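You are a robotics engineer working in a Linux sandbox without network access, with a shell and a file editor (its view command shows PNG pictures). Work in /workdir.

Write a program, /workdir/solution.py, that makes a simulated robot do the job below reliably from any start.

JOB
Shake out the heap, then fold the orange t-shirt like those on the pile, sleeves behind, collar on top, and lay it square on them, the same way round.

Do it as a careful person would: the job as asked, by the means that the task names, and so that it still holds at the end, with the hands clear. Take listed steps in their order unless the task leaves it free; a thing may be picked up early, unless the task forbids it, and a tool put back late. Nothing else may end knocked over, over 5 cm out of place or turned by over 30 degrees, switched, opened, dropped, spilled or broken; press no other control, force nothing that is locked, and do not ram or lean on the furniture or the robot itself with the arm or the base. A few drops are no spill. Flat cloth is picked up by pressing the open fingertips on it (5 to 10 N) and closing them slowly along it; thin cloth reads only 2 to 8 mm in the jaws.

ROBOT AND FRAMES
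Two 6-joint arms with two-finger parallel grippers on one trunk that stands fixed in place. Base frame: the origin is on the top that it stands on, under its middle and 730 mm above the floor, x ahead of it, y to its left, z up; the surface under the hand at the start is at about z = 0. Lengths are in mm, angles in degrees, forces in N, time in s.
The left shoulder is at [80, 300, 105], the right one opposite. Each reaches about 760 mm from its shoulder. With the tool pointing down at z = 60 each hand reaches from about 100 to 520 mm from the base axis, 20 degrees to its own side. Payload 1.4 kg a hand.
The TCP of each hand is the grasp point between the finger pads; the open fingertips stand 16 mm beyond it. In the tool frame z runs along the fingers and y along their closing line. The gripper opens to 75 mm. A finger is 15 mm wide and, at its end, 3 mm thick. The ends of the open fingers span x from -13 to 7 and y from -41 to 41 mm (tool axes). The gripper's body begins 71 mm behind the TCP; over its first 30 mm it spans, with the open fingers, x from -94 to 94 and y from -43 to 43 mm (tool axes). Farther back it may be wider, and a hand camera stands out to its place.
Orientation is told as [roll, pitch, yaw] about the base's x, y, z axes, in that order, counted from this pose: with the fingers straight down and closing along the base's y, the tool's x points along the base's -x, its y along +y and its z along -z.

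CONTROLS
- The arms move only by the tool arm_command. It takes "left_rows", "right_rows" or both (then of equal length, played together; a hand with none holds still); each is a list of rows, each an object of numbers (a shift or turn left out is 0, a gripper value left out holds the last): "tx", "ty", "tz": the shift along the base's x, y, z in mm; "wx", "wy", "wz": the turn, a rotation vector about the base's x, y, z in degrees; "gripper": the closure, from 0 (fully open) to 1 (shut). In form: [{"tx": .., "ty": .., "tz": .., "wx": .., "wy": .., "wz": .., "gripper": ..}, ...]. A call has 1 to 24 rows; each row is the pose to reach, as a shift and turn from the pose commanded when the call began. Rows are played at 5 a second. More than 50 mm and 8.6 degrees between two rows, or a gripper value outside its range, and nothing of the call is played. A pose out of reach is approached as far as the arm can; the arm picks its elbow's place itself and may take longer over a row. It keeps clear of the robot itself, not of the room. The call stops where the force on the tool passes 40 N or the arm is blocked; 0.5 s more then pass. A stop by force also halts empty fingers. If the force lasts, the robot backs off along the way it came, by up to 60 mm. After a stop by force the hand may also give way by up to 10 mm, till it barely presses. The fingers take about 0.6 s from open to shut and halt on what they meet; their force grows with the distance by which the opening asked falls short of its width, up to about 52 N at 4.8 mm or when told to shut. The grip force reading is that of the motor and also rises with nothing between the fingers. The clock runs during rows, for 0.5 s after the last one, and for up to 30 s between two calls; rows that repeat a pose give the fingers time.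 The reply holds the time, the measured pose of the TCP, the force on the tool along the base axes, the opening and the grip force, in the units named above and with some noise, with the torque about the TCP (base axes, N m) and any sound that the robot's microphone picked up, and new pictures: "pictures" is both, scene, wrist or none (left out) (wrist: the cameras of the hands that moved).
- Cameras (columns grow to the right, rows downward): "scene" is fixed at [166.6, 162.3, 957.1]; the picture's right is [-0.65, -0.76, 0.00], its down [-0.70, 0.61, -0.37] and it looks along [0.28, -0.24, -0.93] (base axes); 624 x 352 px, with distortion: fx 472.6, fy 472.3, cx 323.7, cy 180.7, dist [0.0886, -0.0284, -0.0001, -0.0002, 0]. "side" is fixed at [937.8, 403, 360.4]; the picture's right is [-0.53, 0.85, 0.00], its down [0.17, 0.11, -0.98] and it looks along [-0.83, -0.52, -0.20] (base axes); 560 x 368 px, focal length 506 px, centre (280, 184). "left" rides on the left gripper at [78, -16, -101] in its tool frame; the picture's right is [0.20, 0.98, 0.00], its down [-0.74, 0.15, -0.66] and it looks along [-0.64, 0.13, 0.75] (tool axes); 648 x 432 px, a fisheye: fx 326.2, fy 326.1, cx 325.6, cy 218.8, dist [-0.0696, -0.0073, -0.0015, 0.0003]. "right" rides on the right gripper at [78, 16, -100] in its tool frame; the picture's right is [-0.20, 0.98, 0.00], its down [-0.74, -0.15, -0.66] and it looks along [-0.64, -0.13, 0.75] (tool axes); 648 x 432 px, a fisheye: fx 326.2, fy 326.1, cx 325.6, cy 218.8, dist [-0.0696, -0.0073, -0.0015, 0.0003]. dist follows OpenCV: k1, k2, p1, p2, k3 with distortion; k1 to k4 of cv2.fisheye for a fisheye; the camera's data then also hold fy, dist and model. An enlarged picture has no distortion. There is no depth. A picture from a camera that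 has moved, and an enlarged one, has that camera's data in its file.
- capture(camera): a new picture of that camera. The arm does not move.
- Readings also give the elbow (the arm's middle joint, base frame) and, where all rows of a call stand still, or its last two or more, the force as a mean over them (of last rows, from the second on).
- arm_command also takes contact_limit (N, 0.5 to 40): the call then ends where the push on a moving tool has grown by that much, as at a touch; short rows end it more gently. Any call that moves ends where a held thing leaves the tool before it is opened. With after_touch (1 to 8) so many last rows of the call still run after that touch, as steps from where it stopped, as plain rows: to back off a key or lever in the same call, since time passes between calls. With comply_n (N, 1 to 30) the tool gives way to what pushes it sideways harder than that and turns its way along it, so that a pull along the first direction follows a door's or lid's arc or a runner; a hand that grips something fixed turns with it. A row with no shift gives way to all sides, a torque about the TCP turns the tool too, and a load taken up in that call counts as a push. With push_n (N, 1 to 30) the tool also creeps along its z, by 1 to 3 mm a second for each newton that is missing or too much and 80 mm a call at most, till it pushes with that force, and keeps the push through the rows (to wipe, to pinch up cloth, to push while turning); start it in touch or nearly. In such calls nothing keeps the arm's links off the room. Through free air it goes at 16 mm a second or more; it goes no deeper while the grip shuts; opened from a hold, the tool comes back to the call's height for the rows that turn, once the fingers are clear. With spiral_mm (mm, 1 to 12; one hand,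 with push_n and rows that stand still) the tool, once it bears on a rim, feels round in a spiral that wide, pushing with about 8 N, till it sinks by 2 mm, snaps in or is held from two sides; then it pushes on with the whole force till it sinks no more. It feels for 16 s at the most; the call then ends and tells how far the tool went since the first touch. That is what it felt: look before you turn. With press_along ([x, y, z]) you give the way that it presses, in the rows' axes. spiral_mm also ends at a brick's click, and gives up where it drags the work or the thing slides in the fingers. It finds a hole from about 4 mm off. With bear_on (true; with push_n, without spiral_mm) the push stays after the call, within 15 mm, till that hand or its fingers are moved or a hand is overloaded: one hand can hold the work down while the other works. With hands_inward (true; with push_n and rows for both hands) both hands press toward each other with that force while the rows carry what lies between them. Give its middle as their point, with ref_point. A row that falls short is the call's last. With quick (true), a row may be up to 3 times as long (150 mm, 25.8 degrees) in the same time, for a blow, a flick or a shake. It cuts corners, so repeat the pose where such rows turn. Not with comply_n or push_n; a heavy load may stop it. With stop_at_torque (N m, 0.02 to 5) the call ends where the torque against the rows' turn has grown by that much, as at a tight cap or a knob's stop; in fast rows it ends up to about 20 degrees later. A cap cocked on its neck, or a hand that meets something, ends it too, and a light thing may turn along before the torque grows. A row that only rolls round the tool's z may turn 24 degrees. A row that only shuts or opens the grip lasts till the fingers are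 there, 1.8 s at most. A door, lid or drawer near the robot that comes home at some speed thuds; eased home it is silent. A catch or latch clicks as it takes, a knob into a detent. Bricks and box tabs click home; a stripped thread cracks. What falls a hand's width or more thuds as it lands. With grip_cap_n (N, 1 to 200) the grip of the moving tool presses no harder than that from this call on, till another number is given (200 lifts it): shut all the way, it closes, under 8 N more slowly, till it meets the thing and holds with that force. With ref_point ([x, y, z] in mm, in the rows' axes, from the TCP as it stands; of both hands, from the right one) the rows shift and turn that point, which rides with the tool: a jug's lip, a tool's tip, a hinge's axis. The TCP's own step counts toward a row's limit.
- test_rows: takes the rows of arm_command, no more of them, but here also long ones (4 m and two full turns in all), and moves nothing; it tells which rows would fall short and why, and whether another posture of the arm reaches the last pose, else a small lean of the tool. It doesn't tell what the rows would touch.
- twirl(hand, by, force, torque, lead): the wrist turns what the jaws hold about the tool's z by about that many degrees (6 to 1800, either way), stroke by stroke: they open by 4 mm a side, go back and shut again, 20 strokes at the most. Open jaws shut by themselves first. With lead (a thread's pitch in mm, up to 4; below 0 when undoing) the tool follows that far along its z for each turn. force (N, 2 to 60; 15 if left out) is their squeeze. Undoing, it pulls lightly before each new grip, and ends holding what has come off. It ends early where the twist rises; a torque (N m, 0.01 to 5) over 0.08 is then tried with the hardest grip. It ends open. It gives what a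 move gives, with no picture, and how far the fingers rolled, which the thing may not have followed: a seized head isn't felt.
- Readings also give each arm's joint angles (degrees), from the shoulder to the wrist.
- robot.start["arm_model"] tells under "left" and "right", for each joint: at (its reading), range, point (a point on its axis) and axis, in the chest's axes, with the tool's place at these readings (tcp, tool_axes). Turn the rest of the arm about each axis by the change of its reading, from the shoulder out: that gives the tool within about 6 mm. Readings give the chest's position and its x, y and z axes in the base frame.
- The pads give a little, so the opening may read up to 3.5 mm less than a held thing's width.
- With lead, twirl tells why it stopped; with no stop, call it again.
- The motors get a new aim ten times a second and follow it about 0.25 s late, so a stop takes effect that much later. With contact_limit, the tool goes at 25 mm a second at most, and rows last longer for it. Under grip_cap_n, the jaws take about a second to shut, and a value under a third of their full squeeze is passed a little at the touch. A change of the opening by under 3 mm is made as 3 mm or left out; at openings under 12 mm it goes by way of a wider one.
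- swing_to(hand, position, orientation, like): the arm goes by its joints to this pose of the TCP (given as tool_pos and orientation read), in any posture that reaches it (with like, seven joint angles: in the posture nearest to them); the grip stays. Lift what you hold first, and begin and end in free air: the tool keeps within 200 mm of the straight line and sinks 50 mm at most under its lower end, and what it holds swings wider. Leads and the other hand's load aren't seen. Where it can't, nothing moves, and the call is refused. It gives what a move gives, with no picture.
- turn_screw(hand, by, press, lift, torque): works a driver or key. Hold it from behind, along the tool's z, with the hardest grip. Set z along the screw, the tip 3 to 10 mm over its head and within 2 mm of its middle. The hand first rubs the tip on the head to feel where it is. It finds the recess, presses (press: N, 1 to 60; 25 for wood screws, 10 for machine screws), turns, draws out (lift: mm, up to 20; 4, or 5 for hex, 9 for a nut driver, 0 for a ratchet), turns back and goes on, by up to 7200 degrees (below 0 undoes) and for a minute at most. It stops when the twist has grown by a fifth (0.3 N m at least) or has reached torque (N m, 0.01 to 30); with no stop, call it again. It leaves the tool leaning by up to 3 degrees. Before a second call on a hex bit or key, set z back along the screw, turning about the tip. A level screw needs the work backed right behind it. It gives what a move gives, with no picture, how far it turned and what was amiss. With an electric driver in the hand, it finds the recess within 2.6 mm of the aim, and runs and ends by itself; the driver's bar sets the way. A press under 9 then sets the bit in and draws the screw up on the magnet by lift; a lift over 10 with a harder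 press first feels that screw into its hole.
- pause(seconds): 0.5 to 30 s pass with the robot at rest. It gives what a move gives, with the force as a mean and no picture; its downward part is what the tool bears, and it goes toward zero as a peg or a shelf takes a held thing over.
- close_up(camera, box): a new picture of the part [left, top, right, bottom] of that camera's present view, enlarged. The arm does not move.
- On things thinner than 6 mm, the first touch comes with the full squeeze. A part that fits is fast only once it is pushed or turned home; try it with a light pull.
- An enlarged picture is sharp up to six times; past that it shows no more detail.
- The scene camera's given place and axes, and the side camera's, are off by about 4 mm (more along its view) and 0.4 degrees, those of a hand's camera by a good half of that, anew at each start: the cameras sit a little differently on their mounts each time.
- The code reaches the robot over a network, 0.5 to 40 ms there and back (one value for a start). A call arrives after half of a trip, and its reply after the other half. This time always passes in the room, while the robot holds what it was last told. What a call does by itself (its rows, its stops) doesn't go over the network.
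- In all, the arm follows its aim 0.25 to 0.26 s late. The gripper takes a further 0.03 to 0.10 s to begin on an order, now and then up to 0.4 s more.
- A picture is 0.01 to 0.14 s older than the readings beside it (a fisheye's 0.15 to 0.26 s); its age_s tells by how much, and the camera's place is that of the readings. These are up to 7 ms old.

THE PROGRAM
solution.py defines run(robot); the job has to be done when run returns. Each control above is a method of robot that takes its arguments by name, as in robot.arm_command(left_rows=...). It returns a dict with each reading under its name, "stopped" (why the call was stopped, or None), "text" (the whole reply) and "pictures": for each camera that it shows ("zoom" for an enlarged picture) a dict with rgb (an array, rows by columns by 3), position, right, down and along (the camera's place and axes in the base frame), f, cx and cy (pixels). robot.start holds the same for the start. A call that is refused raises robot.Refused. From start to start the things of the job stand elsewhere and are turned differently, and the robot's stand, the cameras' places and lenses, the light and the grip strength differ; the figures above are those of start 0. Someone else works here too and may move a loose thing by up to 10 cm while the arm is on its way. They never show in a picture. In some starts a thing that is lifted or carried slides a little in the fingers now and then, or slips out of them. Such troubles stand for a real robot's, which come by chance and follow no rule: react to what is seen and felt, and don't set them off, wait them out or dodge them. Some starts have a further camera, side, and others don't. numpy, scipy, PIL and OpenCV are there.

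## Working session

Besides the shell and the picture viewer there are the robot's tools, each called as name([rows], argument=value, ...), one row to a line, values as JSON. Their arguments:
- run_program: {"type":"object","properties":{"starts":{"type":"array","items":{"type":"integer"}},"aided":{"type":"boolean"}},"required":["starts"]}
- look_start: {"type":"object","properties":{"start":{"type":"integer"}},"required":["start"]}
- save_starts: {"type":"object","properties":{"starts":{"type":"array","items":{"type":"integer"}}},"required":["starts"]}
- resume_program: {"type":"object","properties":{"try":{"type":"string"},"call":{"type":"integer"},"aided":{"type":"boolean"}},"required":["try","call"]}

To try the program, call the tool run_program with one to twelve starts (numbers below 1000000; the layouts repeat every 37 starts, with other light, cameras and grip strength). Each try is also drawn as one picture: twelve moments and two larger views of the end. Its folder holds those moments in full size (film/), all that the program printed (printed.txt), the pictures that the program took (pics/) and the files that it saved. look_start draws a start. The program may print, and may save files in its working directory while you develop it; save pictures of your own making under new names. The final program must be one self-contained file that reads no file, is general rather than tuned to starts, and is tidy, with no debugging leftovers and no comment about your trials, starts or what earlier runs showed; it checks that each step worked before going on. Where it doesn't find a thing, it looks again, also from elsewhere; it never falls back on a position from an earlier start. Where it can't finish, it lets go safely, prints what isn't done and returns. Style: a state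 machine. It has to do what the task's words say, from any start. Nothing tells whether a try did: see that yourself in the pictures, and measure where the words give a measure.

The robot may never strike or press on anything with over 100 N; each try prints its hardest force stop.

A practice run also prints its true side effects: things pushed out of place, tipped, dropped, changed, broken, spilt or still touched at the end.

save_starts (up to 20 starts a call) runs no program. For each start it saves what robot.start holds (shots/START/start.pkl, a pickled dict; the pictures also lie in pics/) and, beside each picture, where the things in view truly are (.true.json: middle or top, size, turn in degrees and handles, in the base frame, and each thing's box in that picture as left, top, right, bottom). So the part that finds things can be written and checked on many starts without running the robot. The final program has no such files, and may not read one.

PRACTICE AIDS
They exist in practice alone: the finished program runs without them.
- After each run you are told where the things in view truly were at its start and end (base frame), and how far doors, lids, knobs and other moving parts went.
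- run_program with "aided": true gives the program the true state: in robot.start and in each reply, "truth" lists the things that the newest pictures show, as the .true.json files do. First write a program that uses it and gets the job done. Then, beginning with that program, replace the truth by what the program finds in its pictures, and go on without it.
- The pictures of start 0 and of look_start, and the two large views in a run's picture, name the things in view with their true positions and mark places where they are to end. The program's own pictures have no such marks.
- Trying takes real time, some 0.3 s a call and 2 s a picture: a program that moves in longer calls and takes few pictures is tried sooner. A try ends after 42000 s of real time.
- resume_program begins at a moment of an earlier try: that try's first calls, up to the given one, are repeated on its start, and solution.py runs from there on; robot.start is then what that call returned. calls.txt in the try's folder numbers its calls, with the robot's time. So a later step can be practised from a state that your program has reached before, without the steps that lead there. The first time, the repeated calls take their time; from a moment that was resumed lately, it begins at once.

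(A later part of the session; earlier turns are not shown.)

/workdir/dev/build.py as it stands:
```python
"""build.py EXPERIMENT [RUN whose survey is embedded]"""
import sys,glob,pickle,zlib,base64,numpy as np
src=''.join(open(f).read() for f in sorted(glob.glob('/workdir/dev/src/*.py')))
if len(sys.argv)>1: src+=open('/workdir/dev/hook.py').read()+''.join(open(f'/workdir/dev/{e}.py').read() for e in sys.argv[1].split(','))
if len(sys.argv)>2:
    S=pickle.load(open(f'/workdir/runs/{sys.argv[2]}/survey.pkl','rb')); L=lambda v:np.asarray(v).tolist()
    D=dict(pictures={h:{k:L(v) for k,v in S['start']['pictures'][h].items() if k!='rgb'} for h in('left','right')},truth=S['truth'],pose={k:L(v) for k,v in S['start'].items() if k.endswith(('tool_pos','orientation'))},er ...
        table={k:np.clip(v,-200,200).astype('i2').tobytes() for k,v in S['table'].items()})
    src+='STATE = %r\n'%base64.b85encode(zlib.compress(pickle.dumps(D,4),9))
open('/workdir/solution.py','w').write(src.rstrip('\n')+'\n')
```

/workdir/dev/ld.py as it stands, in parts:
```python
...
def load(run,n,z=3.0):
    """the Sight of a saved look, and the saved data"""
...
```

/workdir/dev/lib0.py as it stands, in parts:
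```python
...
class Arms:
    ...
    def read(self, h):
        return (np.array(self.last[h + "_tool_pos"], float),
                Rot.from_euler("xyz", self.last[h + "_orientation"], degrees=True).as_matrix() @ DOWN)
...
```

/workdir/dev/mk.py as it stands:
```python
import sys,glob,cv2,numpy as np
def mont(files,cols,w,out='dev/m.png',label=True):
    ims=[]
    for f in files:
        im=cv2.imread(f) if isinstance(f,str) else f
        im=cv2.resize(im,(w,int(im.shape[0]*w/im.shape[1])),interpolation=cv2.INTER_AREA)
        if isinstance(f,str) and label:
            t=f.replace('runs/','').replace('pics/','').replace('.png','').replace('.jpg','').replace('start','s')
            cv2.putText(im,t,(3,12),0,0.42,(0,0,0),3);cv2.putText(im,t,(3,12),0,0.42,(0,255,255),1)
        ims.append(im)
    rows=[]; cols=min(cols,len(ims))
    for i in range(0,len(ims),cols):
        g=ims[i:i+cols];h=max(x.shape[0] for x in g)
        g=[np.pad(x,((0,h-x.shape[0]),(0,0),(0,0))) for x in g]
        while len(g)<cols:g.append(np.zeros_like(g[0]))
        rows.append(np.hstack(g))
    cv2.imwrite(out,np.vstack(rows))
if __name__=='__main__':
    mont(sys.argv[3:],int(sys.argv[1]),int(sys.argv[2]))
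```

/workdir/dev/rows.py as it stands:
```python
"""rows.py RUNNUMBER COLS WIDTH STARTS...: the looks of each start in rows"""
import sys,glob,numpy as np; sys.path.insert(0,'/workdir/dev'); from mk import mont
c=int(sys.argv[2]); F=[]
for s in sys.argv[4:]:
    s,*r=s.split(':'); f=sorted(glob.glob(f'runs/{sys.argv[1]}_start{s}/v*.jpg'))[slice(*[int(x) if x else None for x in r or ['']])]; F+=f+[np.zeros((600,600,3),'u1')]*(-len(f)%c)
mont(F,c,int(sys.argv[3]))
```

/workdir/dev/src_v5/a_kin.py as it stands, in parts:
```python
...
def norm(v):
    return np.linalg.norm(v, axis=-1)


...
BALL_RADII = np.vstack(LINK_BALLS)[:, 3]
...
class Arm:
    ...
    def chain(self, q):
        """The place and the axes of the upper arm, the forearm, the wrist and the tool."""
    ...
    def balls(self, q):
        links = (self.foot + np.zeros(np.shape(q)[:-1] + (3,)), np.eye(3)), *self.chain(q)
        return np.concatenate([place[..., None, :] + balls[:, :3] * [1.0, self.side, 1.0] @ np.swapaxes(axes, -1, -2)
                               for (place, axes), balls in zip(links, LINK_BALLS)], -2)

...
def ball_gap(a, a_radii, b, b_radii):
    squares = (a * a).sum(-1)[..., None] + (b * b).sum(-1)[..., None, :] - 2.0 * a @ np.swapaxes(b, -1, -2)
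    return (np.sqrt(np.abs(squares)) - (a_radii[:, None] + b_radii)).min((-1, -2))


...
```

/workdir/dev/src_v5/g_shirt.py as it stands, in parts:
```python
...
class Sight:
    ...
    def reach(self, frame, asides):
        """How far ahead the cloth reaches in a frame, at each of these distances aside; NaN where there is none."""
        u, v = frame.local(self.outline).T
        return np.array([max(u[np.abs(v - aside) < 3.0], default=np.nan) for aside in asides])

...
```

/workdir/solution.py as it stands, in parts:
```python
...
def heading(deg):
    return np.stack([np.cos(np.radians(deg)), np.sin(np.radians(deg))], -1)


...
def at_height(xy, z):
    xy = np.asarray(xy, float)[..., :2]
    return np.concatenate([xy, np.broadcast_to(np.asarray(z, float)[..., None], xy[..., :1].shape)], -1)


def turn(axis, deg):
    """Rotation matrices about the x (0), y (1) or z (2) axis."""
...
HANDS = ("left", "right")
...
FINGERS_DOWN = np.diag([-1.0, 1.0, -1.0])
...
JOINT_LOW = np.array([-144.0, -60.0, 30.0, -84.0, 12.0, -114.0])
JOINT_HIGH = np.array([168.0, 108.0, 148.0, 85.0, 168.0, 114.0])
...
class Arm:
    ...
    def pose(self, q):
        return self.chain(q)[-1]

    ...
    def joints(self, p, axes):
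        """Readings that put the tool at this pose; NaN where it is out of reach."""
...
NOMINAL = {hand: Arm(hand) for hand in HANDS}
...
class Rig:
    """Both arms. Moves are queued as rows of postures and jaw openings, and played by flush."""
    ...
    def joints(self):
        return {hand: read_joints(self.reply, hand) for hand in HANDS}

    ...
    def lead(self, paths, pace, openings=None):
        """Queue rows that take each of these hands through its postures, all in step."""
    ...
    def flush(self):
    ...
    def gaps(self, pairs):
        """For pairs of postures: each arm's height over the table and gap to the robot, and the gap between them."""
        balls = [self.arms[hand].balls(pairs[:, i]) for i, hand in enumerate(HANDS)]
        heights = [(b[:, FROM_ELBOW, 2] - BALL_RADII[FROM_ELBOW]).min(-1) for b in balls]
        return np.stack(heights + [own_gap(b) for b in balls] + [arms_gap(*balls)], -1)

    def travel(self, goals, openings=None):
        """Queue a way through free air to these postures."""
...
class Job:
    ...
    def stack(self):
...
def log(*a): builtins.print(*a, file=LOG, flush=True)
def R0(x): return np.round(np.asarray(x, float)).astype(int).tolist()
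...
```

```bash
cd /workdir; cat dev/cf0.py dev/cf1.py; ls -la runs/*/coll.pkl
```

```text
exec(open('/workdir/dev/ld.py').read())
from collections import Counter
C=Counter(); D=[]
for f in glob.glob('runs/023*/coll.pkl'):
    for seq,t in pickle.load(open(f,'rb')):
        m=re.findall(r'(left|right) hand would fall short: row [^(]*\(row (\d+): ([^;]*); short by ([\d.]+)',t)
        if not m: C['free']+=1; D.append((seq,24,'free',None)); continue
        h,r,why,s=min(m,key=lambda x:int(x[1])); C[why[:40]]+=1; D.append((seq,int(r)-1,'arm' if 'other arm' in why else 'body' if 'body' in why else 'else',h))
print(C); pickle.dump(D,open('dev/coll.pkl','wb'))
def gaps(p):
    b=[NOMINAL[h].balls(p[:,i]) for i,h in enumerate(HANDS)]; return np.minimum(*[own_gap(x) for h,x in zip(HANDS,b)]),arms_gap(*b)
for k,kind in enumerate(('body','arm')):
    p=np.array([s[r] for s,r,w,h in D if w==kind]); print(kind,len(p),np.percentile(gaps(p)[k],[0,1,10,25,50,75,90,95,99,100]), Counter([r for s,r,w,h in D if w==kind and r<8]))
p=np.array([s[r-1] for s,r,w,h in D if r>7]); print('free',np.percentile(np.minimum(*gaps(p)),[1,5,10,25,50]))
p=np.array([s[r] for s,r,w,h in D if r>7 and w in('arm','body')]); print('fail',np.percentile(np.minimum(*gaps(p)),[50,90,95,99,99.8]))
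exec(open('/workdir/dev/ld.py').read())
D=pickle.load(open('dev/coll.pkl','rb')); rng=np.random.default_rng(int(sys.argv[1]))
X=[];Y=[]
for s,r,w,h in D:
    if r<7: continue
    if w in('arm','body'): X.append(s[r]); Y.append(1)
    X.append(s[r-1]); Y.append(0)
X=np.array(X);Y=np.array(Y)
def frames(arm,q):
    j1,j2,j3,j4,j5,j6=q.T; sh,el,wr,cr,fore,hand,axes=arm.chain(q); yaw=turn(2,-arm.side*j1)
    O=np.stack([0*sh+arm.foot,sh,el,wr,cr+axes@TOOL],1); R=np.stack([0*yaw+np.eye(3),yaw@turn(1,j2),fore,hand,axes],1)*[1,arm.side,1]
    return O.astype('f4'),R.astype('f4')
F=[frames(NOMINAL[h],X[:,i]) for i,h in enumerate(HANDS)]
# link,x,y,z,r
B=np.array([[0,0,0,-50,45],[0,0,75,-85,40],[0,0,-75,-85,40],[1,-9,0,0,55],[1,0,0,45,46],[1,0,0,100,38],[1,0,0,155,38],[1,0,0,210,38],[1,0,0,264,48],
 [2,-58,0,0,42],[2,-48,0,63,36],[2,-34,0,126,36],[2,-15,0,189,40],[2,0,0,252,45],[3,0,0,74,34],[3,-70,0,70,36],[3,-60,0,25,30],
 [4,-44,0,-125,28],[4,-82,38,-58,12],[4,-82,-38,-58,12],[4,-44,0,-70,30],[4,40,-10,-118,8],[4,86,-19,-110,13],[4,86,-19,-100,10],[4,0,40,-55,9],[4,0,-40,-55,9],[4,-3,24,5,9],[4,-3,-24,5,9]],float)
M=np.array([[-2,0,28,55],[-4,0,78,37],[-30,0,140,34],[-40,0,0,18]],float) # last: vertical pole
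L=B[:,0].astype(int); n=len(B); W=np.vstack([B[:,1:],M]); W0=W.copy(); W[:,:3]+=rng.normal(0,3,(len(W),3))
idx=np.r_[np.arange(n),np.arange(n),n+np.arange(len(M))]; LL=np.r_[L,L,[0]*len(M)]; own=np.r_[[0]*n,[1]*n,[2]*len(M)]
I,J=np.nonzero(np.triu(((own[:,None]!=own)&(LL[:,None]+LL>0))|((own[:,None]==own)&(np.minimum(LL[:,None],LL)<=1)&(np.maximum(LL[:,None],LL)>=3)),1))
MG=np.zeros(3); cat=np.where(own[I]==own[J],0,np.where(np.minimum(LL[I],LL[J])==0,1,2)); pole=J==len(idx)-1
def fw(W,k):
    P=[F[a][0][k][:,L]+np.einsum('nbij,bj->nbi',F[a][1][k][:,L],W[:n,:3].astype('f4')) for a in (0,1)]
    P=np.concatenate(P+[np.broadcast_to(W[n:,:3].astype('f4'),(len(k),len(M),3))],1); d=P[:,I]-P[:,J]; d[:,pole,2]=0
    dist=np.sqrt((d*d).sum(-1)); return d,dist,dist-(W[idx[I],3]+W[idx[J],3]+MG[cat]).astype('f4')
m=v=0*W; N=12000
for it in range(N):
    k=rng.integers(len(X),size=256); d,dist,g=fw(W,k); T=3*(1-it/N)+.01; p=(g-T*rng.gumbel(size=g.shape[1])).argmin(1); ar=np.arange(len(k)); gm=g.min(1); u=d[ar,p]/dist[ar,p][:,None]
    sg=np.where(Y[k],1,-1); c=sg*np.where(Y[k],1.+np.clip(gm,0,30)/5,1.)/(1+np.exp(np.clip(-sg*gm/2.5,-30,30))); G=0*W
    for e,s in((I[p],1),(J[p],-1)):
        R=np.where((own[e]==0)[:,None,None],F[0][1][k,LL[e]],np.where((own[e]==1)[:,None,None],F[1][1][k,LL[e]],np.eye(3)))
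        np.add.at(G,idx[e],c[:,None]*np.c_[s*np.einsum('ni,nij->nj',u,R),-np.ones(len(k))])
    MG[1:]+=0.05*(1.02-it/N)*np.bincount(cat[p],c,3)[1:].clip(-5,5)
    G+=(W-W0)*0.002; m=.9*m+.1*G; v=.99*v+.01*G*G; W-=(0.35*(1-it/N)+.01)*m/(np.sqrt(v)+.3)
gs=[fw(W,k)[2] for k in np.array_split(np.arange(len(X)),40)]; g=np.concatenate([x.min(1) for x in gs]); p=np.concatenate([x.argmin(1) for x in gs])
print('fail',np.percentile(g[Y==1],[1,10,50,90,99,99.8,100]),'free',np.percentile(g[Y==0],[0,1,5,10,25,50]))
print(MG); cnt=np.bincount(np.r_[idx[I[p]],idx[J[p]]][np.r_[Y,Y]==1],minlength=len(W))
for i in range(len(W)): print(LL[i] if i<n else 'M',R0(W[i]),cnt[i])
for k in np.argsort(-g*Y)[:10]: print(R0(X[k]),round(float(g[k])),idx[I[p[k]]],idx[J[p[k]]],own[I[p[k]]],own[J[p[k]]])
pickle.dump((L,W),open('dev/balls.pkl','wb'))
-rw-r--r-- 1 agent agent 7995367 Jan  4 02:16 runs/023_start0/coll.pkl
-rw-r--r-- 1 agent agent 7964151 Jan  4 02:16 runs/023_start1/coll.pkl
-rw-r--r-- 1 agent agent 8794200 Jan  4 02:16 runs/023_start2/coll.pkl
-rw-r--r-- 1 agent agent 7982299 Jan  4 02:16 runs/023_start31/coll.pkl
```

```bash
cd /workdir; cat > dev/h3.py <<'EOF'
def main(robot):
    rig = Rig(robot); rig.robot = robot.r; rig.arms = NOMINAL; rng = np.random.default_rng(int(abs(robot.start['left_tool_pos'][0]) * 1000 + abs(robot.start['right_tool_pos'][2]) * 77777))
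    def swing(h, q):
        p, a = NOMINAL[h].pose(q); rig.reply = robot.r.swing_to(hand=h, position=p.tolist(), orientation=Rotation.from_matrix(a @ FINGERS_DOWN.T).as_euler('xyz', degrees=True).tolist())
        rig.aim = {**rig.aim, h: q}; rig.commanded[h] = (p, a)
    n = 60000; mid = rng.uniform([120, -350, 125], [450, 350, 330], (n, 3)); d = at_height(heading(rng.uniform(-20, 200, n)) * rng.uniform(55, 190, (n, 1)), 0.)
    Q = np.stack([NOMINAL[h].joints(mid + s * d, turn(2, rng.uniform(-180, 180, n)) @ Rotation.from_rotvec(rng.normal(0, [20, 30, 0], (n, 3)), degrees=True).as_matrix() @ FINGERS_DOWN) for h, s in zip(HANDS, (1, -1))], 1)
    Q = Q[~np.isnan(Q).any((1, 2))]; G = rig.gaps(Q); Q = Q[(G[:, 4] < -15) & (G[:, 4] > -70) & (G[:, :2].min(1) > 85) & (G[:, 2:4].min(1) > 25)]; log(len(Q))
    out = []; t0 = time.time()
    for B in Q:
        if time.time() - t0 > 330: break
        As = B + rng.normal(0, [8, 8, 10, 14, 14, 20], (150, 2, 6)); As = As[((As > JOINT_LOW) & (As < JOINT_HIGH)).all((1, 2))]
        if not len(As): continue
        G = rig.gaps(As); As = As[(G[:, 4] > 65) & (G[:, :2].min(1) > 90) & (G[:, 2:4].min(1) > 30)]
        if not len(As): continue
        try:
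            rig.travel(dict(zip(HANDS, As[0])), dict.fromkeys(HANDS, 45.)); rig.flush()
            for h, q in zip(HANDS, As[0]): swing(h, q)
            rig.lead({h: [q] for h, q in zip(HANDS, B)}, 20.); seq = np.array([As[0]] + [[a[h] for h in HANDS] for a, _ in rig.queue])
            try: rig.flush()
            except Setback: pass
            out.append((seq, rig.reply['text'], rig.joints()))
            rig.lead({h: [q] for h, q in zip(HANDS, As[0])}, 80.); rig.flush()
            for h, q in zip(HANDS, As[0]): swing(h, q)
        except Exception as e: log(e, [l for l in rig.reply['text'].split('\n') if 'reach' in l], R0(rig.gaps(np.array([[rig.joints()[h] for h in HANDS]])))); rig.queue = []
    pickle.dump(out, open('coll.pkl', 'wb')); log(len(out))
EOF
python3 dev/build.py h3; grep -c "^def run" solution.py
```

```text
2
```

run_program(starts=[0,1,2,3,5,7,8,9,10,11,12,13], aided=true)

```text
start 0: the program ran to its end; ended at 301 s after 241 calls; force stops 0; side effects: none; picture: runs/036_start0/film.png
truly, at the start (base frame, mm): orange t-shirt middle [396.0, -240.0, 32.0], its own corners (two of the hem, then the upper outer ends) [[386.0, -284.0, 2.0], [380.0, -221.0, 1.0], [374.0, -143.0, 1.0], [458.0, -262.0, 1.0]], the middle of its top edge [379.0, -210.0, 51.0], 20% lying open; folded blue t-shirt middle [431.0, 169.0, 39.0], turned 108.0 degrees; folded white t-shirt middle [429.0, 171.0, 18.0], turned 105.0 degrees; linen board middle [431.0, 175.0, 4.0], turned 107.0 degrees; small wash basket middle [172.0, -657.0, 33.0], turned 94.0 degrees
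truly, at the end (base frame, mm): orange t-shirt middle [396.0, -240.0, 32.0], its own corners (two of the hem, then the upper outer ends) [[386.0, -284.0, 2.0], [380.0, -221.0, 1.0], [374.0, -143.0, 1.0], [458.0, -262.0, 1.0]], the middle of its top edge [379.0, -210.0, 51.0], 20% lying open; folded blue t-shirt middle [431.0, 169.0, 39.0], turned 108.0 degrees; folded white t-shirt middle [429.0, 171.0, 18.0], turned 105.0 degrees; linen board middle [431.0, 175.0, 4.0], turned 107.0 degrees

start 1: the program ran to its end; ended at 339 s after 266 calls; force stops 0; side effects: none; picture: runs/036_start1/film.png
truly, at the start (base frame, mm): orange t-shirt middle [347.0, -263.0, 32.0], its own corners (two of the hem, then the upper outer ends) [[359.0, -220.0, 2.0], [363.0, -282.0, 1.0], [366.0, -361.0, 1.0], [286.0, -239.0, 1.0]], the middle of its top edge [363.0, -294.0, 51.0], 19% lying open; folded blue t-shirt middle [438.0, 166.0, 39.0], turned 98.0 degrees; folded white t-shirt middle [436.0, 170.0, 18.0], turned 96.0 degrees; linen board middle [438.0, 171.0, 4.0], turned 97.0 degrees
truly, at the end (base frame, mm): orange t-shirt middle [347.0, -263.0, 32.0], its own corners (two of the hem, then the upper outer ends) [[359.0, -220.0, 2.0], [363.0, -282.0, 1.0], [366.0, -361.0, 1.0], [286.0, -239.0, 1.0]], the middle of its top edge [363.0, -294.0, 51.0], 19% lying open; folded blue t-shirt middle [438.0, 166.0, 39.0], turned 98.0 degrees; folded white t-shirt middle [436.0, 170.0, 18.0], turned 96.0 degrees; linen board middle [438.0, 171.0, 4.0], turned 97.0 degrees

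start 2: the program ran to its end; ended at 281 s after 227 calls; force stops 0; side effects: none; picture: runs/036_start2/film.png
truly, at the start (base frame, mm): orange t-shirt middle [344.0, -222.0, 32.0], its own corners (two of the hem, then the upper outer ends) [[360.0, -180.0, 2.0], [357.0, -243.0, 1.0], [352.0, -321.0, 1.0], [285.0, -192.0, 1.0]], the middle of its top edge [356.0, -255.0, 51.0], 19% lying open; folded blue t-shirt middle [410.0, 173.0, 39.0], turned 110.0 degrees; folded white t-shirt middle [408.0, 182.0, 18.0], turned 107.0 degrees; linen board middle [409.0, 178.0, 4.0], turned 109.0 degrees; small wash basket middle [99.0, -576.0, 33.0], turned 94.0 degrees
truly, at the end (base frame, mm): orange t-shirt middle [344.0, -222.0, 32.0], its own corners (two of the hem, then the upper outer ends) [[360.0, -180.0, 2.0], [357.0, -243.0, 1.0], [352.0, -321.0, 1.0], [285.0, -192.0, 1.0]], the middle of its top edge [356.0, -255.0, 51.0], 19% lying open; folded blue t-shirt middle [410.0, 173.0, 39.0], turned 110.0 degrees; folded white t-shirt middle [408.0, 182.0, 18.0], turned 107.0 degrees; linen board middle [409.0, 178.0, 4.0], turned 109.0 degrees

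start 3: the program ran to its end; ended at 274 s after 221 calls; force stops 0; side effects: none; picture: runs/036_start3/film.png
truly, at the start (base frame, mm): orange t-shirt middle [431.0, -262.0, 32.0], its own corners (two of the hem, then the upper outer ends) [[418.0, -305.0, 2.0], [417.0, -242.0, 1.0], [417.0, -164.0, 1.0], [492.0, -288.0, 1.0]], the middle of its top edge [417.0, -230.0, 51.0], 20% lying open; folded blue t-shirt middle [471.0, 174.0, 39.0], turned 65.0 degrees; folded white t-shirt middle [477.0, 176.0, 18.0], turned 62.0 degrees; linen board middle [474.0, 178.0, 4.0], turned 64.0 degrees; small wash basket middle [138.0, -620.0, 33.0], turned 79.0 degrees
truly, at the end (base frame, mm): orange t-shirt middle [431.0, -262.0, 32.0], its own corners (two of the hem, then the upper outer ends) [[418.0, -305.0, 2.0], [417.0, -242.0, 1.0], [417.0, -164.0, 1.0], [492.0, -288.0, 1.0]], the middle of its top edge [417.0, -230.0, 51.0], 20% lying open; folded blue t-shirt middle [471.0, 174.0, 39.0], turned 65.0 degrees; folded white t-shirt middle [477.0, 176.0, 18.0], turned 62.0 degrees; linen board middle [474.0, 178.0, 4.0], turned 64.0 degrees

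start 5: the program ran to its end; ended at 351 s after 274 calls; force stops 0; side effects: none; picture: runs/036_start5/film.png
truly, at the start (base frame, mm): orange t-shirt middle [389.0, -195.0, 32.0], its own corners (two of the hem, then the upper outer ends) [[406.0, -154.0, 2.0], [402.0, -216.0, 1.0], [396.0, -294.0, 1.0], [331.0, -164.0, 1.0]], the middle of its top edge [401.0, -228.0, 51.0], 19% lying open; folded blue t-shirt middle [483.0, 217.0, 39.0], turned 100.0 degrees; folded white t-shirt middle [481.0, 220.0, 18.0], turned 98.0 degrees; linen board middle [483.0, 222.0, 4.0], turned 99.0 degrees; small wash basket middle [118.0, -566.0, 33.0], turned 85.0 degrees
truly, at the end (base frame, mm): orange t-shirt middle [389.0, -195.0, 32.0], its own corners (two of the hem, then the upper outer ends) [[406.0, -154.0, 2.0], [402.0, -216.0, 1.0], [396.0, -294.0, 1.0], [331.0, -164.0, 1.0]], the middle of its top edge [401.0, -228.0, 51.0], 19% lying open; folded blue t-shirt middle [483.0, 217.0, 39.0], turned 100.0 degrees; folded white t-shirt middle [481.0, 220.0, 18.0], turned 98.0 degrees; linen board middle [483.0, 222.0, 4.0], turned 99.0 degrees

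start 7: the program ran to its end; ended at 432 s after 344 calls; force stops 0; side effects: none; picture: runs/036_start7/film.png
truly, at the start (base frame, mm): orange t-shirt middle [300.0, -231.0, 32.0], its own corners (two of the hem, then the upper outer ends) [[285.0, -273.0, 2.0], [286.0, -210.0, 1.0], [289.0, -132.0, 1.0], [360.0, -259.0, 1.0]], the middle of its top edge [287.0, -198.0, 51.0], 20% lying open; folded blue t-shirt middle [372.0, 154.0, 39.0], turned 90.0 degrees; folded white t-shirt middle [371.0, 161.0, 18.0], turned 88.0 degrees; linen board middle [373.0, 159.0, 4.0], turned 89.0 degrees; filter spares board middle [298.0, -375.0, -191.0], turned 87.0 degrees; mould divider board middle [241.0, -28.0, -189.0], turned 87.0 degrees
truly, at the end (base frame, mm): orange t-shirt middle [300.0, -231.0, 32.0], its own corners (two of the hem, then the upper outer ends) [[285.0, -273.0, 2.0], [286.0, -210.0, 1.0], [289.0, -132.0, 1.0], [360.0, -259.0, 1.0]], the middle of its top edge [287.0, -198.0, 51.0], 20% lying open; folded blue t-shirt middle [372.0, 154.0, 39.0], turned 90.0 degrees; folded white t-shirt middle [371.0, 161.0, 18.0], turned 88.0 degrees; linen board middle [373.0, 159.0, 4.0], turned 89.0 degrees; mould divider board middle [241.0, -28.0, -189.0], turned 87.0 degrees

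start 8: the program ran to its end; ended at 272 s after 220 calls; force stops 0; side effects: none; picture: runs/036_start8/film.png
truly, at the start (base frame, mm): orange t-shirt middle [335.0, -212.0, 32.0], its own corners (two of the hem, then the upper outer ends) [[351.0, -170.0, 2.0], [348.0, -233.0, 1.0], [343.0, -311.0, 1.0], [276.0, -182.0, 1.0]], the middle of its top edge [347.0, -244.0, 51.0], 19% lying open; folded blue t-shirt middle [421.0, 155.0, 39.0], turned 98.0 degrees; folded white t-shirt middle [419.0, 157.0, 18.0], turned 95.0 degrees; linen board middle [422.0, 160.0, 4.0], turned 96.0 degrees
truly, at the end (base frame, mm): orange t-shirt middle [335.0, -212.0, 32.0], its own corners (two of the hem, then the upper outer ends) [[351.0, -170.0, 2.0], [348.0, -233.0, 1.0], [343.0, -311.0, 1.0], [276.0, -182.0, 1.0]], the middle of its top edge [347.0, -244.0, 51.0], 19% lying open; folded blue t-shirt middle [421.0, 155.0, 39.0], turned 98.0 degrees; folded white t-shirt middle [419.0, 157.0, 18.0], turned 95.0 degrees; linen board middle [422.0, 160.0, 4.0], turned 96.0 degrees

start 9: the program ran to its end; ended at 288 s after 234 calls; force stops 0; side effects: none; picture: runs/036_start9/film.png
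truly, at the start (base frame, mm): orange t-shirt middle [333.0, -190.0, 32.0], its own corners (two of the hem, then the upper outer ends) [[322.0, -234.0, 2.0], [317.0, -171.0, 1.0], [311.0, -93.0, 1.0], [395.0, -212.0, 1.0]], the middle of its top edge [316.0, -160.0, 51.0], 20% lying open; folded blue t-shirt middle [343.0, 277.0, 39.0], turned 90.0 degrees; folded white t-shirt middle [344.0, 289.0, 18.0], turned 87.0 degrees; linen board middle [344.0, 282.0, 4.0], turned 88.0 degrees; small wash basket middle [63.0, -572.0, 33.0], turned 80.0 degrees
truly, at the end (base frame, mm): orange t-shirt middle [333.0, -190.0, 32.0], its own corners (two of the hem, then the upper outer ends) [[322.0, -234.0, 2.0], [317.0, -171.0, 1.0], [311.0, -93.0, 1.0], [395.0, -212.0, 1.0]], the middle of its top edge [316.0, -160.0, 51.0], 20% lying open

start 10: the program ran to its end; ended at 302 s after 242 calls; force stops 0; side effects: none; picture: runs/036_start10/film.png
truly, at the start (base frame, mm): orange t-shirt middle [420.0, -312.0, 31.0], its own corners (two of the hem, then the upper outer ends) [[487.0, -319.0, 2.0], [431.0, -316.0, 2.0], [398.0, -214.0, 1.0], [466.0, -394.0, 1.0]], the middle of its top edge [319.0, -290.0, 2.0], 21% lying open; folded blue t-shirt middle [520.0, 101.0, 39.0], turned 93.0 degrees; folded white t-shirt middle [519.0, 104.0, 18.0], turned 90.0 degrees; linen board middle [521.0, 106.0, 4.0], turned 92.0 degrees
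truly, at the end (base frame, mm): orange t-shirt middle [420.0, -312.0, 31.0], its own corners (two of the hem, then the upper outer ends) [[487.0, -319.0, 2.0], [431.0, -316.0, 2.0], [398.0, -214.0, 1.0], [466.0, -394.0, 1.0]], the middle of its top edge [319.0, -290.0, 2.0], 21% lying open; folded blue t-shirt middle [520.0, 101.0, 39.0], turned 93.0 degrees; folded white t-shirt middle [519.0, 104.0, 18.0], turned 90.0 degrees; linen board middle [521.0, 106.0, 4.0], turned 92.0 degrees

start 11: the program ran to its end; ended at 384 s after 290 calls; force stops 0; side effects: none; picture: runs/036_start11/film.png
truly, at the start (base frame, mm): orange t-shirt middle [298.0, -248.0, 32.0], its own corners (two of the hem, then the upper outer ends) [[313.0, -206.0, 2.0], [312.0, -269.0, 1.0], [309.0, -347.0, 1.0], [238.0, -220.0, 1.0]], the middle of its top edge [311.0, -280.0, 51.0], 19% lying open; folded blue t-shirt middle [400.0, 144.0, 39.0], turned 88.0 degrees; folded white t-shirt middle [401.0, 152.0, 18.0], turned 86.0 degrees; linen board middle [402.0, 149.0, 4.0], turned 87.0 degrees
truly, at the end (base frame, mm): orange t-shirt middle [298.0, -248.0, 31.0], its own corners (two of the hem, then the upper outer ends) [[313.0, -206.0, 2.0], [312.0, -269.0, 1.0], [309.0, -347.0, 1.0], [238.0, -220.0, 1.0]], the middle of its top edge [311.0, -279.0, 51.0], 19% lying open; folded blue t-shirt middle [400.0, 144.0, 39.0], turned 88.0 degrees; folded white t-shirt middle [401.0, 152.0, 18.0], turned 86.0 degrees; linen board middle [402.0, 149.0, 4.0], turned 87.0 degrees

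start 12: the program ran to its end; ended at 318 s after 243 calls; force stops 0; side effects: none; picture: runs/036_start12/film.png
truly, at the start (base frame, mm): orange t-shirt middle [347.0, -195.0, 32.0], its own corners (two of the hem, then the upper outer ends) [[361.0, -153.0, 2.0], [362.0, -215.0, 1.0], [362.0, -294.0, 1.0], [287.0, -169.0, 1.0]], the middle of its top edge [362.0, -227.0, 51.0], 19% lying open; folded blue t-shirt middle [388.0, 208.0, 39.0], turned 118.0 degrees; folded white t-shirt middle [386.0, 219.0, 18.0], turned 115.0 degrees; linen board middle [387.0, 213.0, 4.0], turned 117.0 degrees; soap mould base middle [305.0, 274.0, -153.0], turned 89.0 degrees; cross divider middle [424.0, -62.0, -159.0], turned 89.0 degrees; small wash basket middle [109.0, -578.0, 33.0], turned 99.0 degrees; mould divider board middle [300.0, -10.0, -189.0], turned 89.0 degrees
truly, at the end (base frame, mm): orange t-shirt middle [347.0, -195.0, 32.0], its own corners (two of the hem, then the upper outer ends) [[361.0, -153.0, 2.0], [362.0, -215.0, 1.0], [362.0, -294.0, 1.0], [287.0, -169.0, 1.0]], the middle of its top edge [362.0, -227.0, 51.0], 19% lying open; folded blue t-shirt middle [388.0, 208.0, 39.0], turned 118.0 degrees; folded white t-shirt middle [386.0, 219.0, 18.0], turned 115.0 degrees; linen board middle [387.0, 213.0, 4.0], turned 117.0 degrees; cross divider middle [424.0, -62.0, -159.0], turned 89.0 degrees

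start 13: the program ran to its end; ended at 331 s after 251 calls; force stops 0; side effects: none; picture: runs/036_start13/film.png
truly, at the start (base frame, mm): orange t-shirt middle [435.0, -253.0, 31.0], its own corners (two of the hem, then the upper outer ends) [[502.0, -254.0, 2.0], [447.0, -255.0, 2.0], [406.0, -156.0, 1.0], [487.0, -331.0, 1.0]], the middle of its top edge [333.0, -238.0, 2.0], 21% lying open; folded blue t-shirt middle [473.0, 203.0, 39.0], turned 66.0 degrees; folded white t-shirt middle [479.0, 206.0, 18.0], turned 63.0 degrees; linen board middle [476.0, 207.0, 4.0], turned 65.0 degrees; small wash basket middle [151.0, -614.0, 33.0], turned 93.0 degrees
truly, at the end (base frame, mm): orange t-shirt middle [435.0, -253.0, 31.0], its own corners (two of the hem, then the upper outer ends) [[502.0, -254.0, 2.0], [447.0, -255.0, 2.0], [406.0, -156.0, 1.0], [487.0, -331.0, 1.0]], the middle of its top edge [333.0, -238.0, 2.0], 21% lying open; folded blue t-shirt middle [473.0, 203.0, 39.0], turned 66.0 degrees; folded white t-shirt middle [479.0, 206.0, 18.0], turned 63.0 degrees; linen board middle [476.0, 207.0, 4.0], turned 65.0 degrees
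```

```bash
cd /workdir; cat runs/036_start*/log.txt | cut -c1-260 | head -40; cat > dev/cf2.py <<'EOF'
exec(open('/workdir/dev/ld.py').read())
from collections import Counter
E=[]; C=Counter()
for f in glob.glob('runs/036*/coll.pkl'):
    for seq,t,J in pickle.load(open(f,'rb')):
        m=re.findall(r'(left|right) hand out of reach[^(]*\(row (\d+): ([^;]*); short by ([\d.]+) mm and ([\d.]+)',t)
        if not m: C['free']+=1; continue
        C[m[0][2][:40]]+=1
        if 'other arm' in m[0][2]: E.append([J[h] for h in HANDS])
print(C); E=np.array(E); pickle.dump(E,open('dev/coll2.pkl','wb'))
a,b=[NOMINAL[h].balls(E[:,i]) for i,h in enumerate(HANDS)]
G=norm(a[:,:,None]-b[:,None])-BALL_RADII[:,None]-BALL_RADII; g=G.min((1,2)); print(np.percentile(g,[0,1,10,25,50,75,90,95,99,100]))
P=[tuple(sorted(np.unravel_index(x.argmin(),x.shape))) for x in G]
for p,c in Counter(P).most_common(25): print(R0(p),c,np.percentile([x for x,q in zip(g,P) if q==p],[10,50,90,100]))
print([(R0(P[k]),round(g[k])) for k in np.argsort(-g)[:25]])
EOF
python3 dev/cf2.py
```

```text
68
34
74
36
65
33
71
a move ended early: out of reach ['left hand out of reach, approached as far as the arm can: row 1 (row 1: the arm would meet the other arm; short by 39.0 mm and 7.0 degrees)'] [[149, 118, 147, 112, 9]]
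40
63
34
56
a move ended early: out of reach ['right hand out of reach, approached as far as the arm can: row 1 (row 1: the arm would meet the other arm; short by 23.0 mm and 7.0 degrees)'] [[102, 148, 48, 143, 2]]
35
66
32
65
31
70
a move ended early: out of reach ['right hand out of reach, approached as far as the arm can: row 2 (row 2: the arm would meet the other arm; short by 35.0 mm and 7.0 degrees)'] [[206, 313, 117, 87, 4]]
38
70
48
63
30
58
33
Counter({'the arm would meet the other arm': 305, 'free': 119})
[-19.5 -14.5  -7.7  -3.9   0.5   5.9  11.9  17.   34.6  41.6]
[15, 16] 33 [-5.7  2.   9.3 15. ]
[14, 15] 24 [-6.7 -2.6  3.2 12.1]
[13, 15] 21 [-1.5  5.   8.9 29.7]
[15, 15] 20 [-3.9  0.5  9.9 14.8]
[12, 16] 15 [-12.3  -5.4   3.    8.2]
[12, 15] 13 [-10.5  -5.6   5.3  15.3]
[14, 16] 12 [-9.5 -4.7  2.1  4.6]
[15, 17] 8 [-2.1  4.8 11.4 11.5]
[15, 19] 8 [-3.4  0.6 18.7 34.6]
[14, 19] 8 [-7.2 -1.9  6.4  8.3]
[15, 24] 7 [-1.5  4.4 15.6 18.7]
[13, 16] 6 [-3.1  2.3  4.5  5.8]
[16, 24] 5 [-6.1 -2.5  5.4  6.3]
[19, 20] 5 [-16.7  -4.8   4.9   7.9]
[14, 24] 5 [-8.6 -4.9 -1.  -0.3]
[15, 20] 5 [-2.6  3.5 12.8 13.4]
[13, 20] 5 [ 0.4  4.8 16.6 23.3]
[16, 20] 5 [-3.6 -0.9  5.6  5.8]
[17, 24] 5 [-9.8 -2.9  1.1  3.4]
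[10, 15] 4 [19.9 30.7 41.1 41.6]
[14, 20] 4 [-9.1 -5.1 -2.6 -1.9]
[15, 23] 4 [-4.1 -0.1  0.9  1. ]
[11, 15] 4 [-5.9 -3.2  6.5 10. ]
[20, 20] 3 [-1.7 -0.2  2.1  2.6]
[16, 23] 3 [-6.7  6.   8.3  8.9]
[([10, 15], 42), ([10, 15], 40), ([8, 24], 39), ([15, 19], 35), ([10, 22], 33), ([10, 16], 30), ([13, 15], 30), ([9, 15], 27), ([13, 20], 23), ([10, 16], 23), ([10, 15], 22), ([8, 16], 21), ([7, 19], 20), ([10, 15], 19), ([15, 24], 19), ([13, 25], 17), ([7, 20], 16), ([12, 15], 15), ([13, 26], 15), ([15, 16], 15), ([15, 15], 15), ([13, 25], 14), ([14, 25], 14), ([7, 20], 14), ([15, 24], 14)]
```

```bash
cd /workdir; cat > dev/cf3.py <<'EOF'
exec(open('/workdir/dev/ld.py').read())
E=pickle.load(open('dev/coll2.pkl','rb')); D=pickle.load(open('dev/coll.pkl','rb'))
E0=np.array([(s[r]+s[r-1])/2 for s,r,w,h in D if w=='arm' and r>7])[::4]; print(len(E0)); w=np.r_[np.ones(len(E))*4,np.ones(len(E0))]; n=len(E); E=np.concatenate([E,E0])
rng=np.random.default_rng(0)
CH=[NOMINAL[h].chain(E[:,i]) for i,h in enumerate(HANDS)]; B=[NOMINAL[h].balls(E[:,i]) for i,h in enumerate(HANDS)]; R=BALL_RADII.copy()
def pos(l,x): return [CH[i][l][0]+CH[i][l][1]@(x[:3]*[1,s,1]) for i,s in enumerate((1,-1))]
def gap(l,x): p=pos(l,x); return np.minimum((norm(p[0][:,None]-B[1])-R).min(1),(norm(p[1][:,None]-B[0])-R).min(1))-x[3]
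g=ball_gap(B[0],R,B[1],R); loss=lambda g:(w*np.where(g>0,3,1)*g*g).mean()
for k in range(4):
    print('new',np.percentile(g[:n],[1,10,50,90,95,99,100]),'old',np.percentile(g[n:],[1,10,50,90,99,100]),loss(g))
    best=[]
    for l in range(4):
        for t in range(10):
            x=np.r_[rng.uniform([-60,-40,-150 if l==3 else -20],[60,40,20 if l==3 else 100 if l==2 else 270]),25]; f=loss(np.minimum(g,gap(l,x)))
            for it in range(120):
                y=x+rng.normal(0,14*(1-it/130),4); f2=loss(np.minimum(g,gap(l,y)))
                if f2<=f and 8<y[3]<60: x,f=y,f2
            best.append((f,l,x))
    f,l,x=min(best,key=lambda b:b[0]); print(l,R0(x),f); g=np.minimum(g,gap(l,x))
print('new',np.percentile(g[:n],[1,10,50,90,95,99,100]))
EOF
timeout 550 python3 dev/cf3.py
```

```text
465
new [-14.5  -7.7   0.5  11.9  17.   34.6  41.6] old [-18.8 -12.4  -2.9   7.4  24.7  33.8] 421.3836964923056
1 [-46, -37, 29, 54] 242.9187725453161
new [-14.6  -8.1  -0.1   9.7  12.8  18.7  34.6] old [-18.8 -12.7  -3.4   4.6  15.9  26.8] 242.9187725453161
2 [-73, -1, 75, 36] 200.74308267143996
new [-15.  -10.2  -2.4   6.6   8.9  17.2  26.3] old [-20.4 -13.7  -5.2   3.2  15.9  26.8] 200.74308267143996
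1 [-1, -3, 255, 51] 176.958343043142
new [-15.  -10.4  -3.4   5.4   7.9  13.6  22.3] old [-20.4 -14.1  -6.6   0.8  13.6  26.8] 176.958343043142
1 [-92, 45, 61, 14] 171.87926632185767
new [-15.  -10.4  -3.4   5.4   7.9  13.6  22.3]
```

```bash
cd /workdir; python3 dev/rows.py 032 12 165 4 18:0:13 18:20:31 32:14:25 25:0:11 15:25:33
```

```text
(no output)
```

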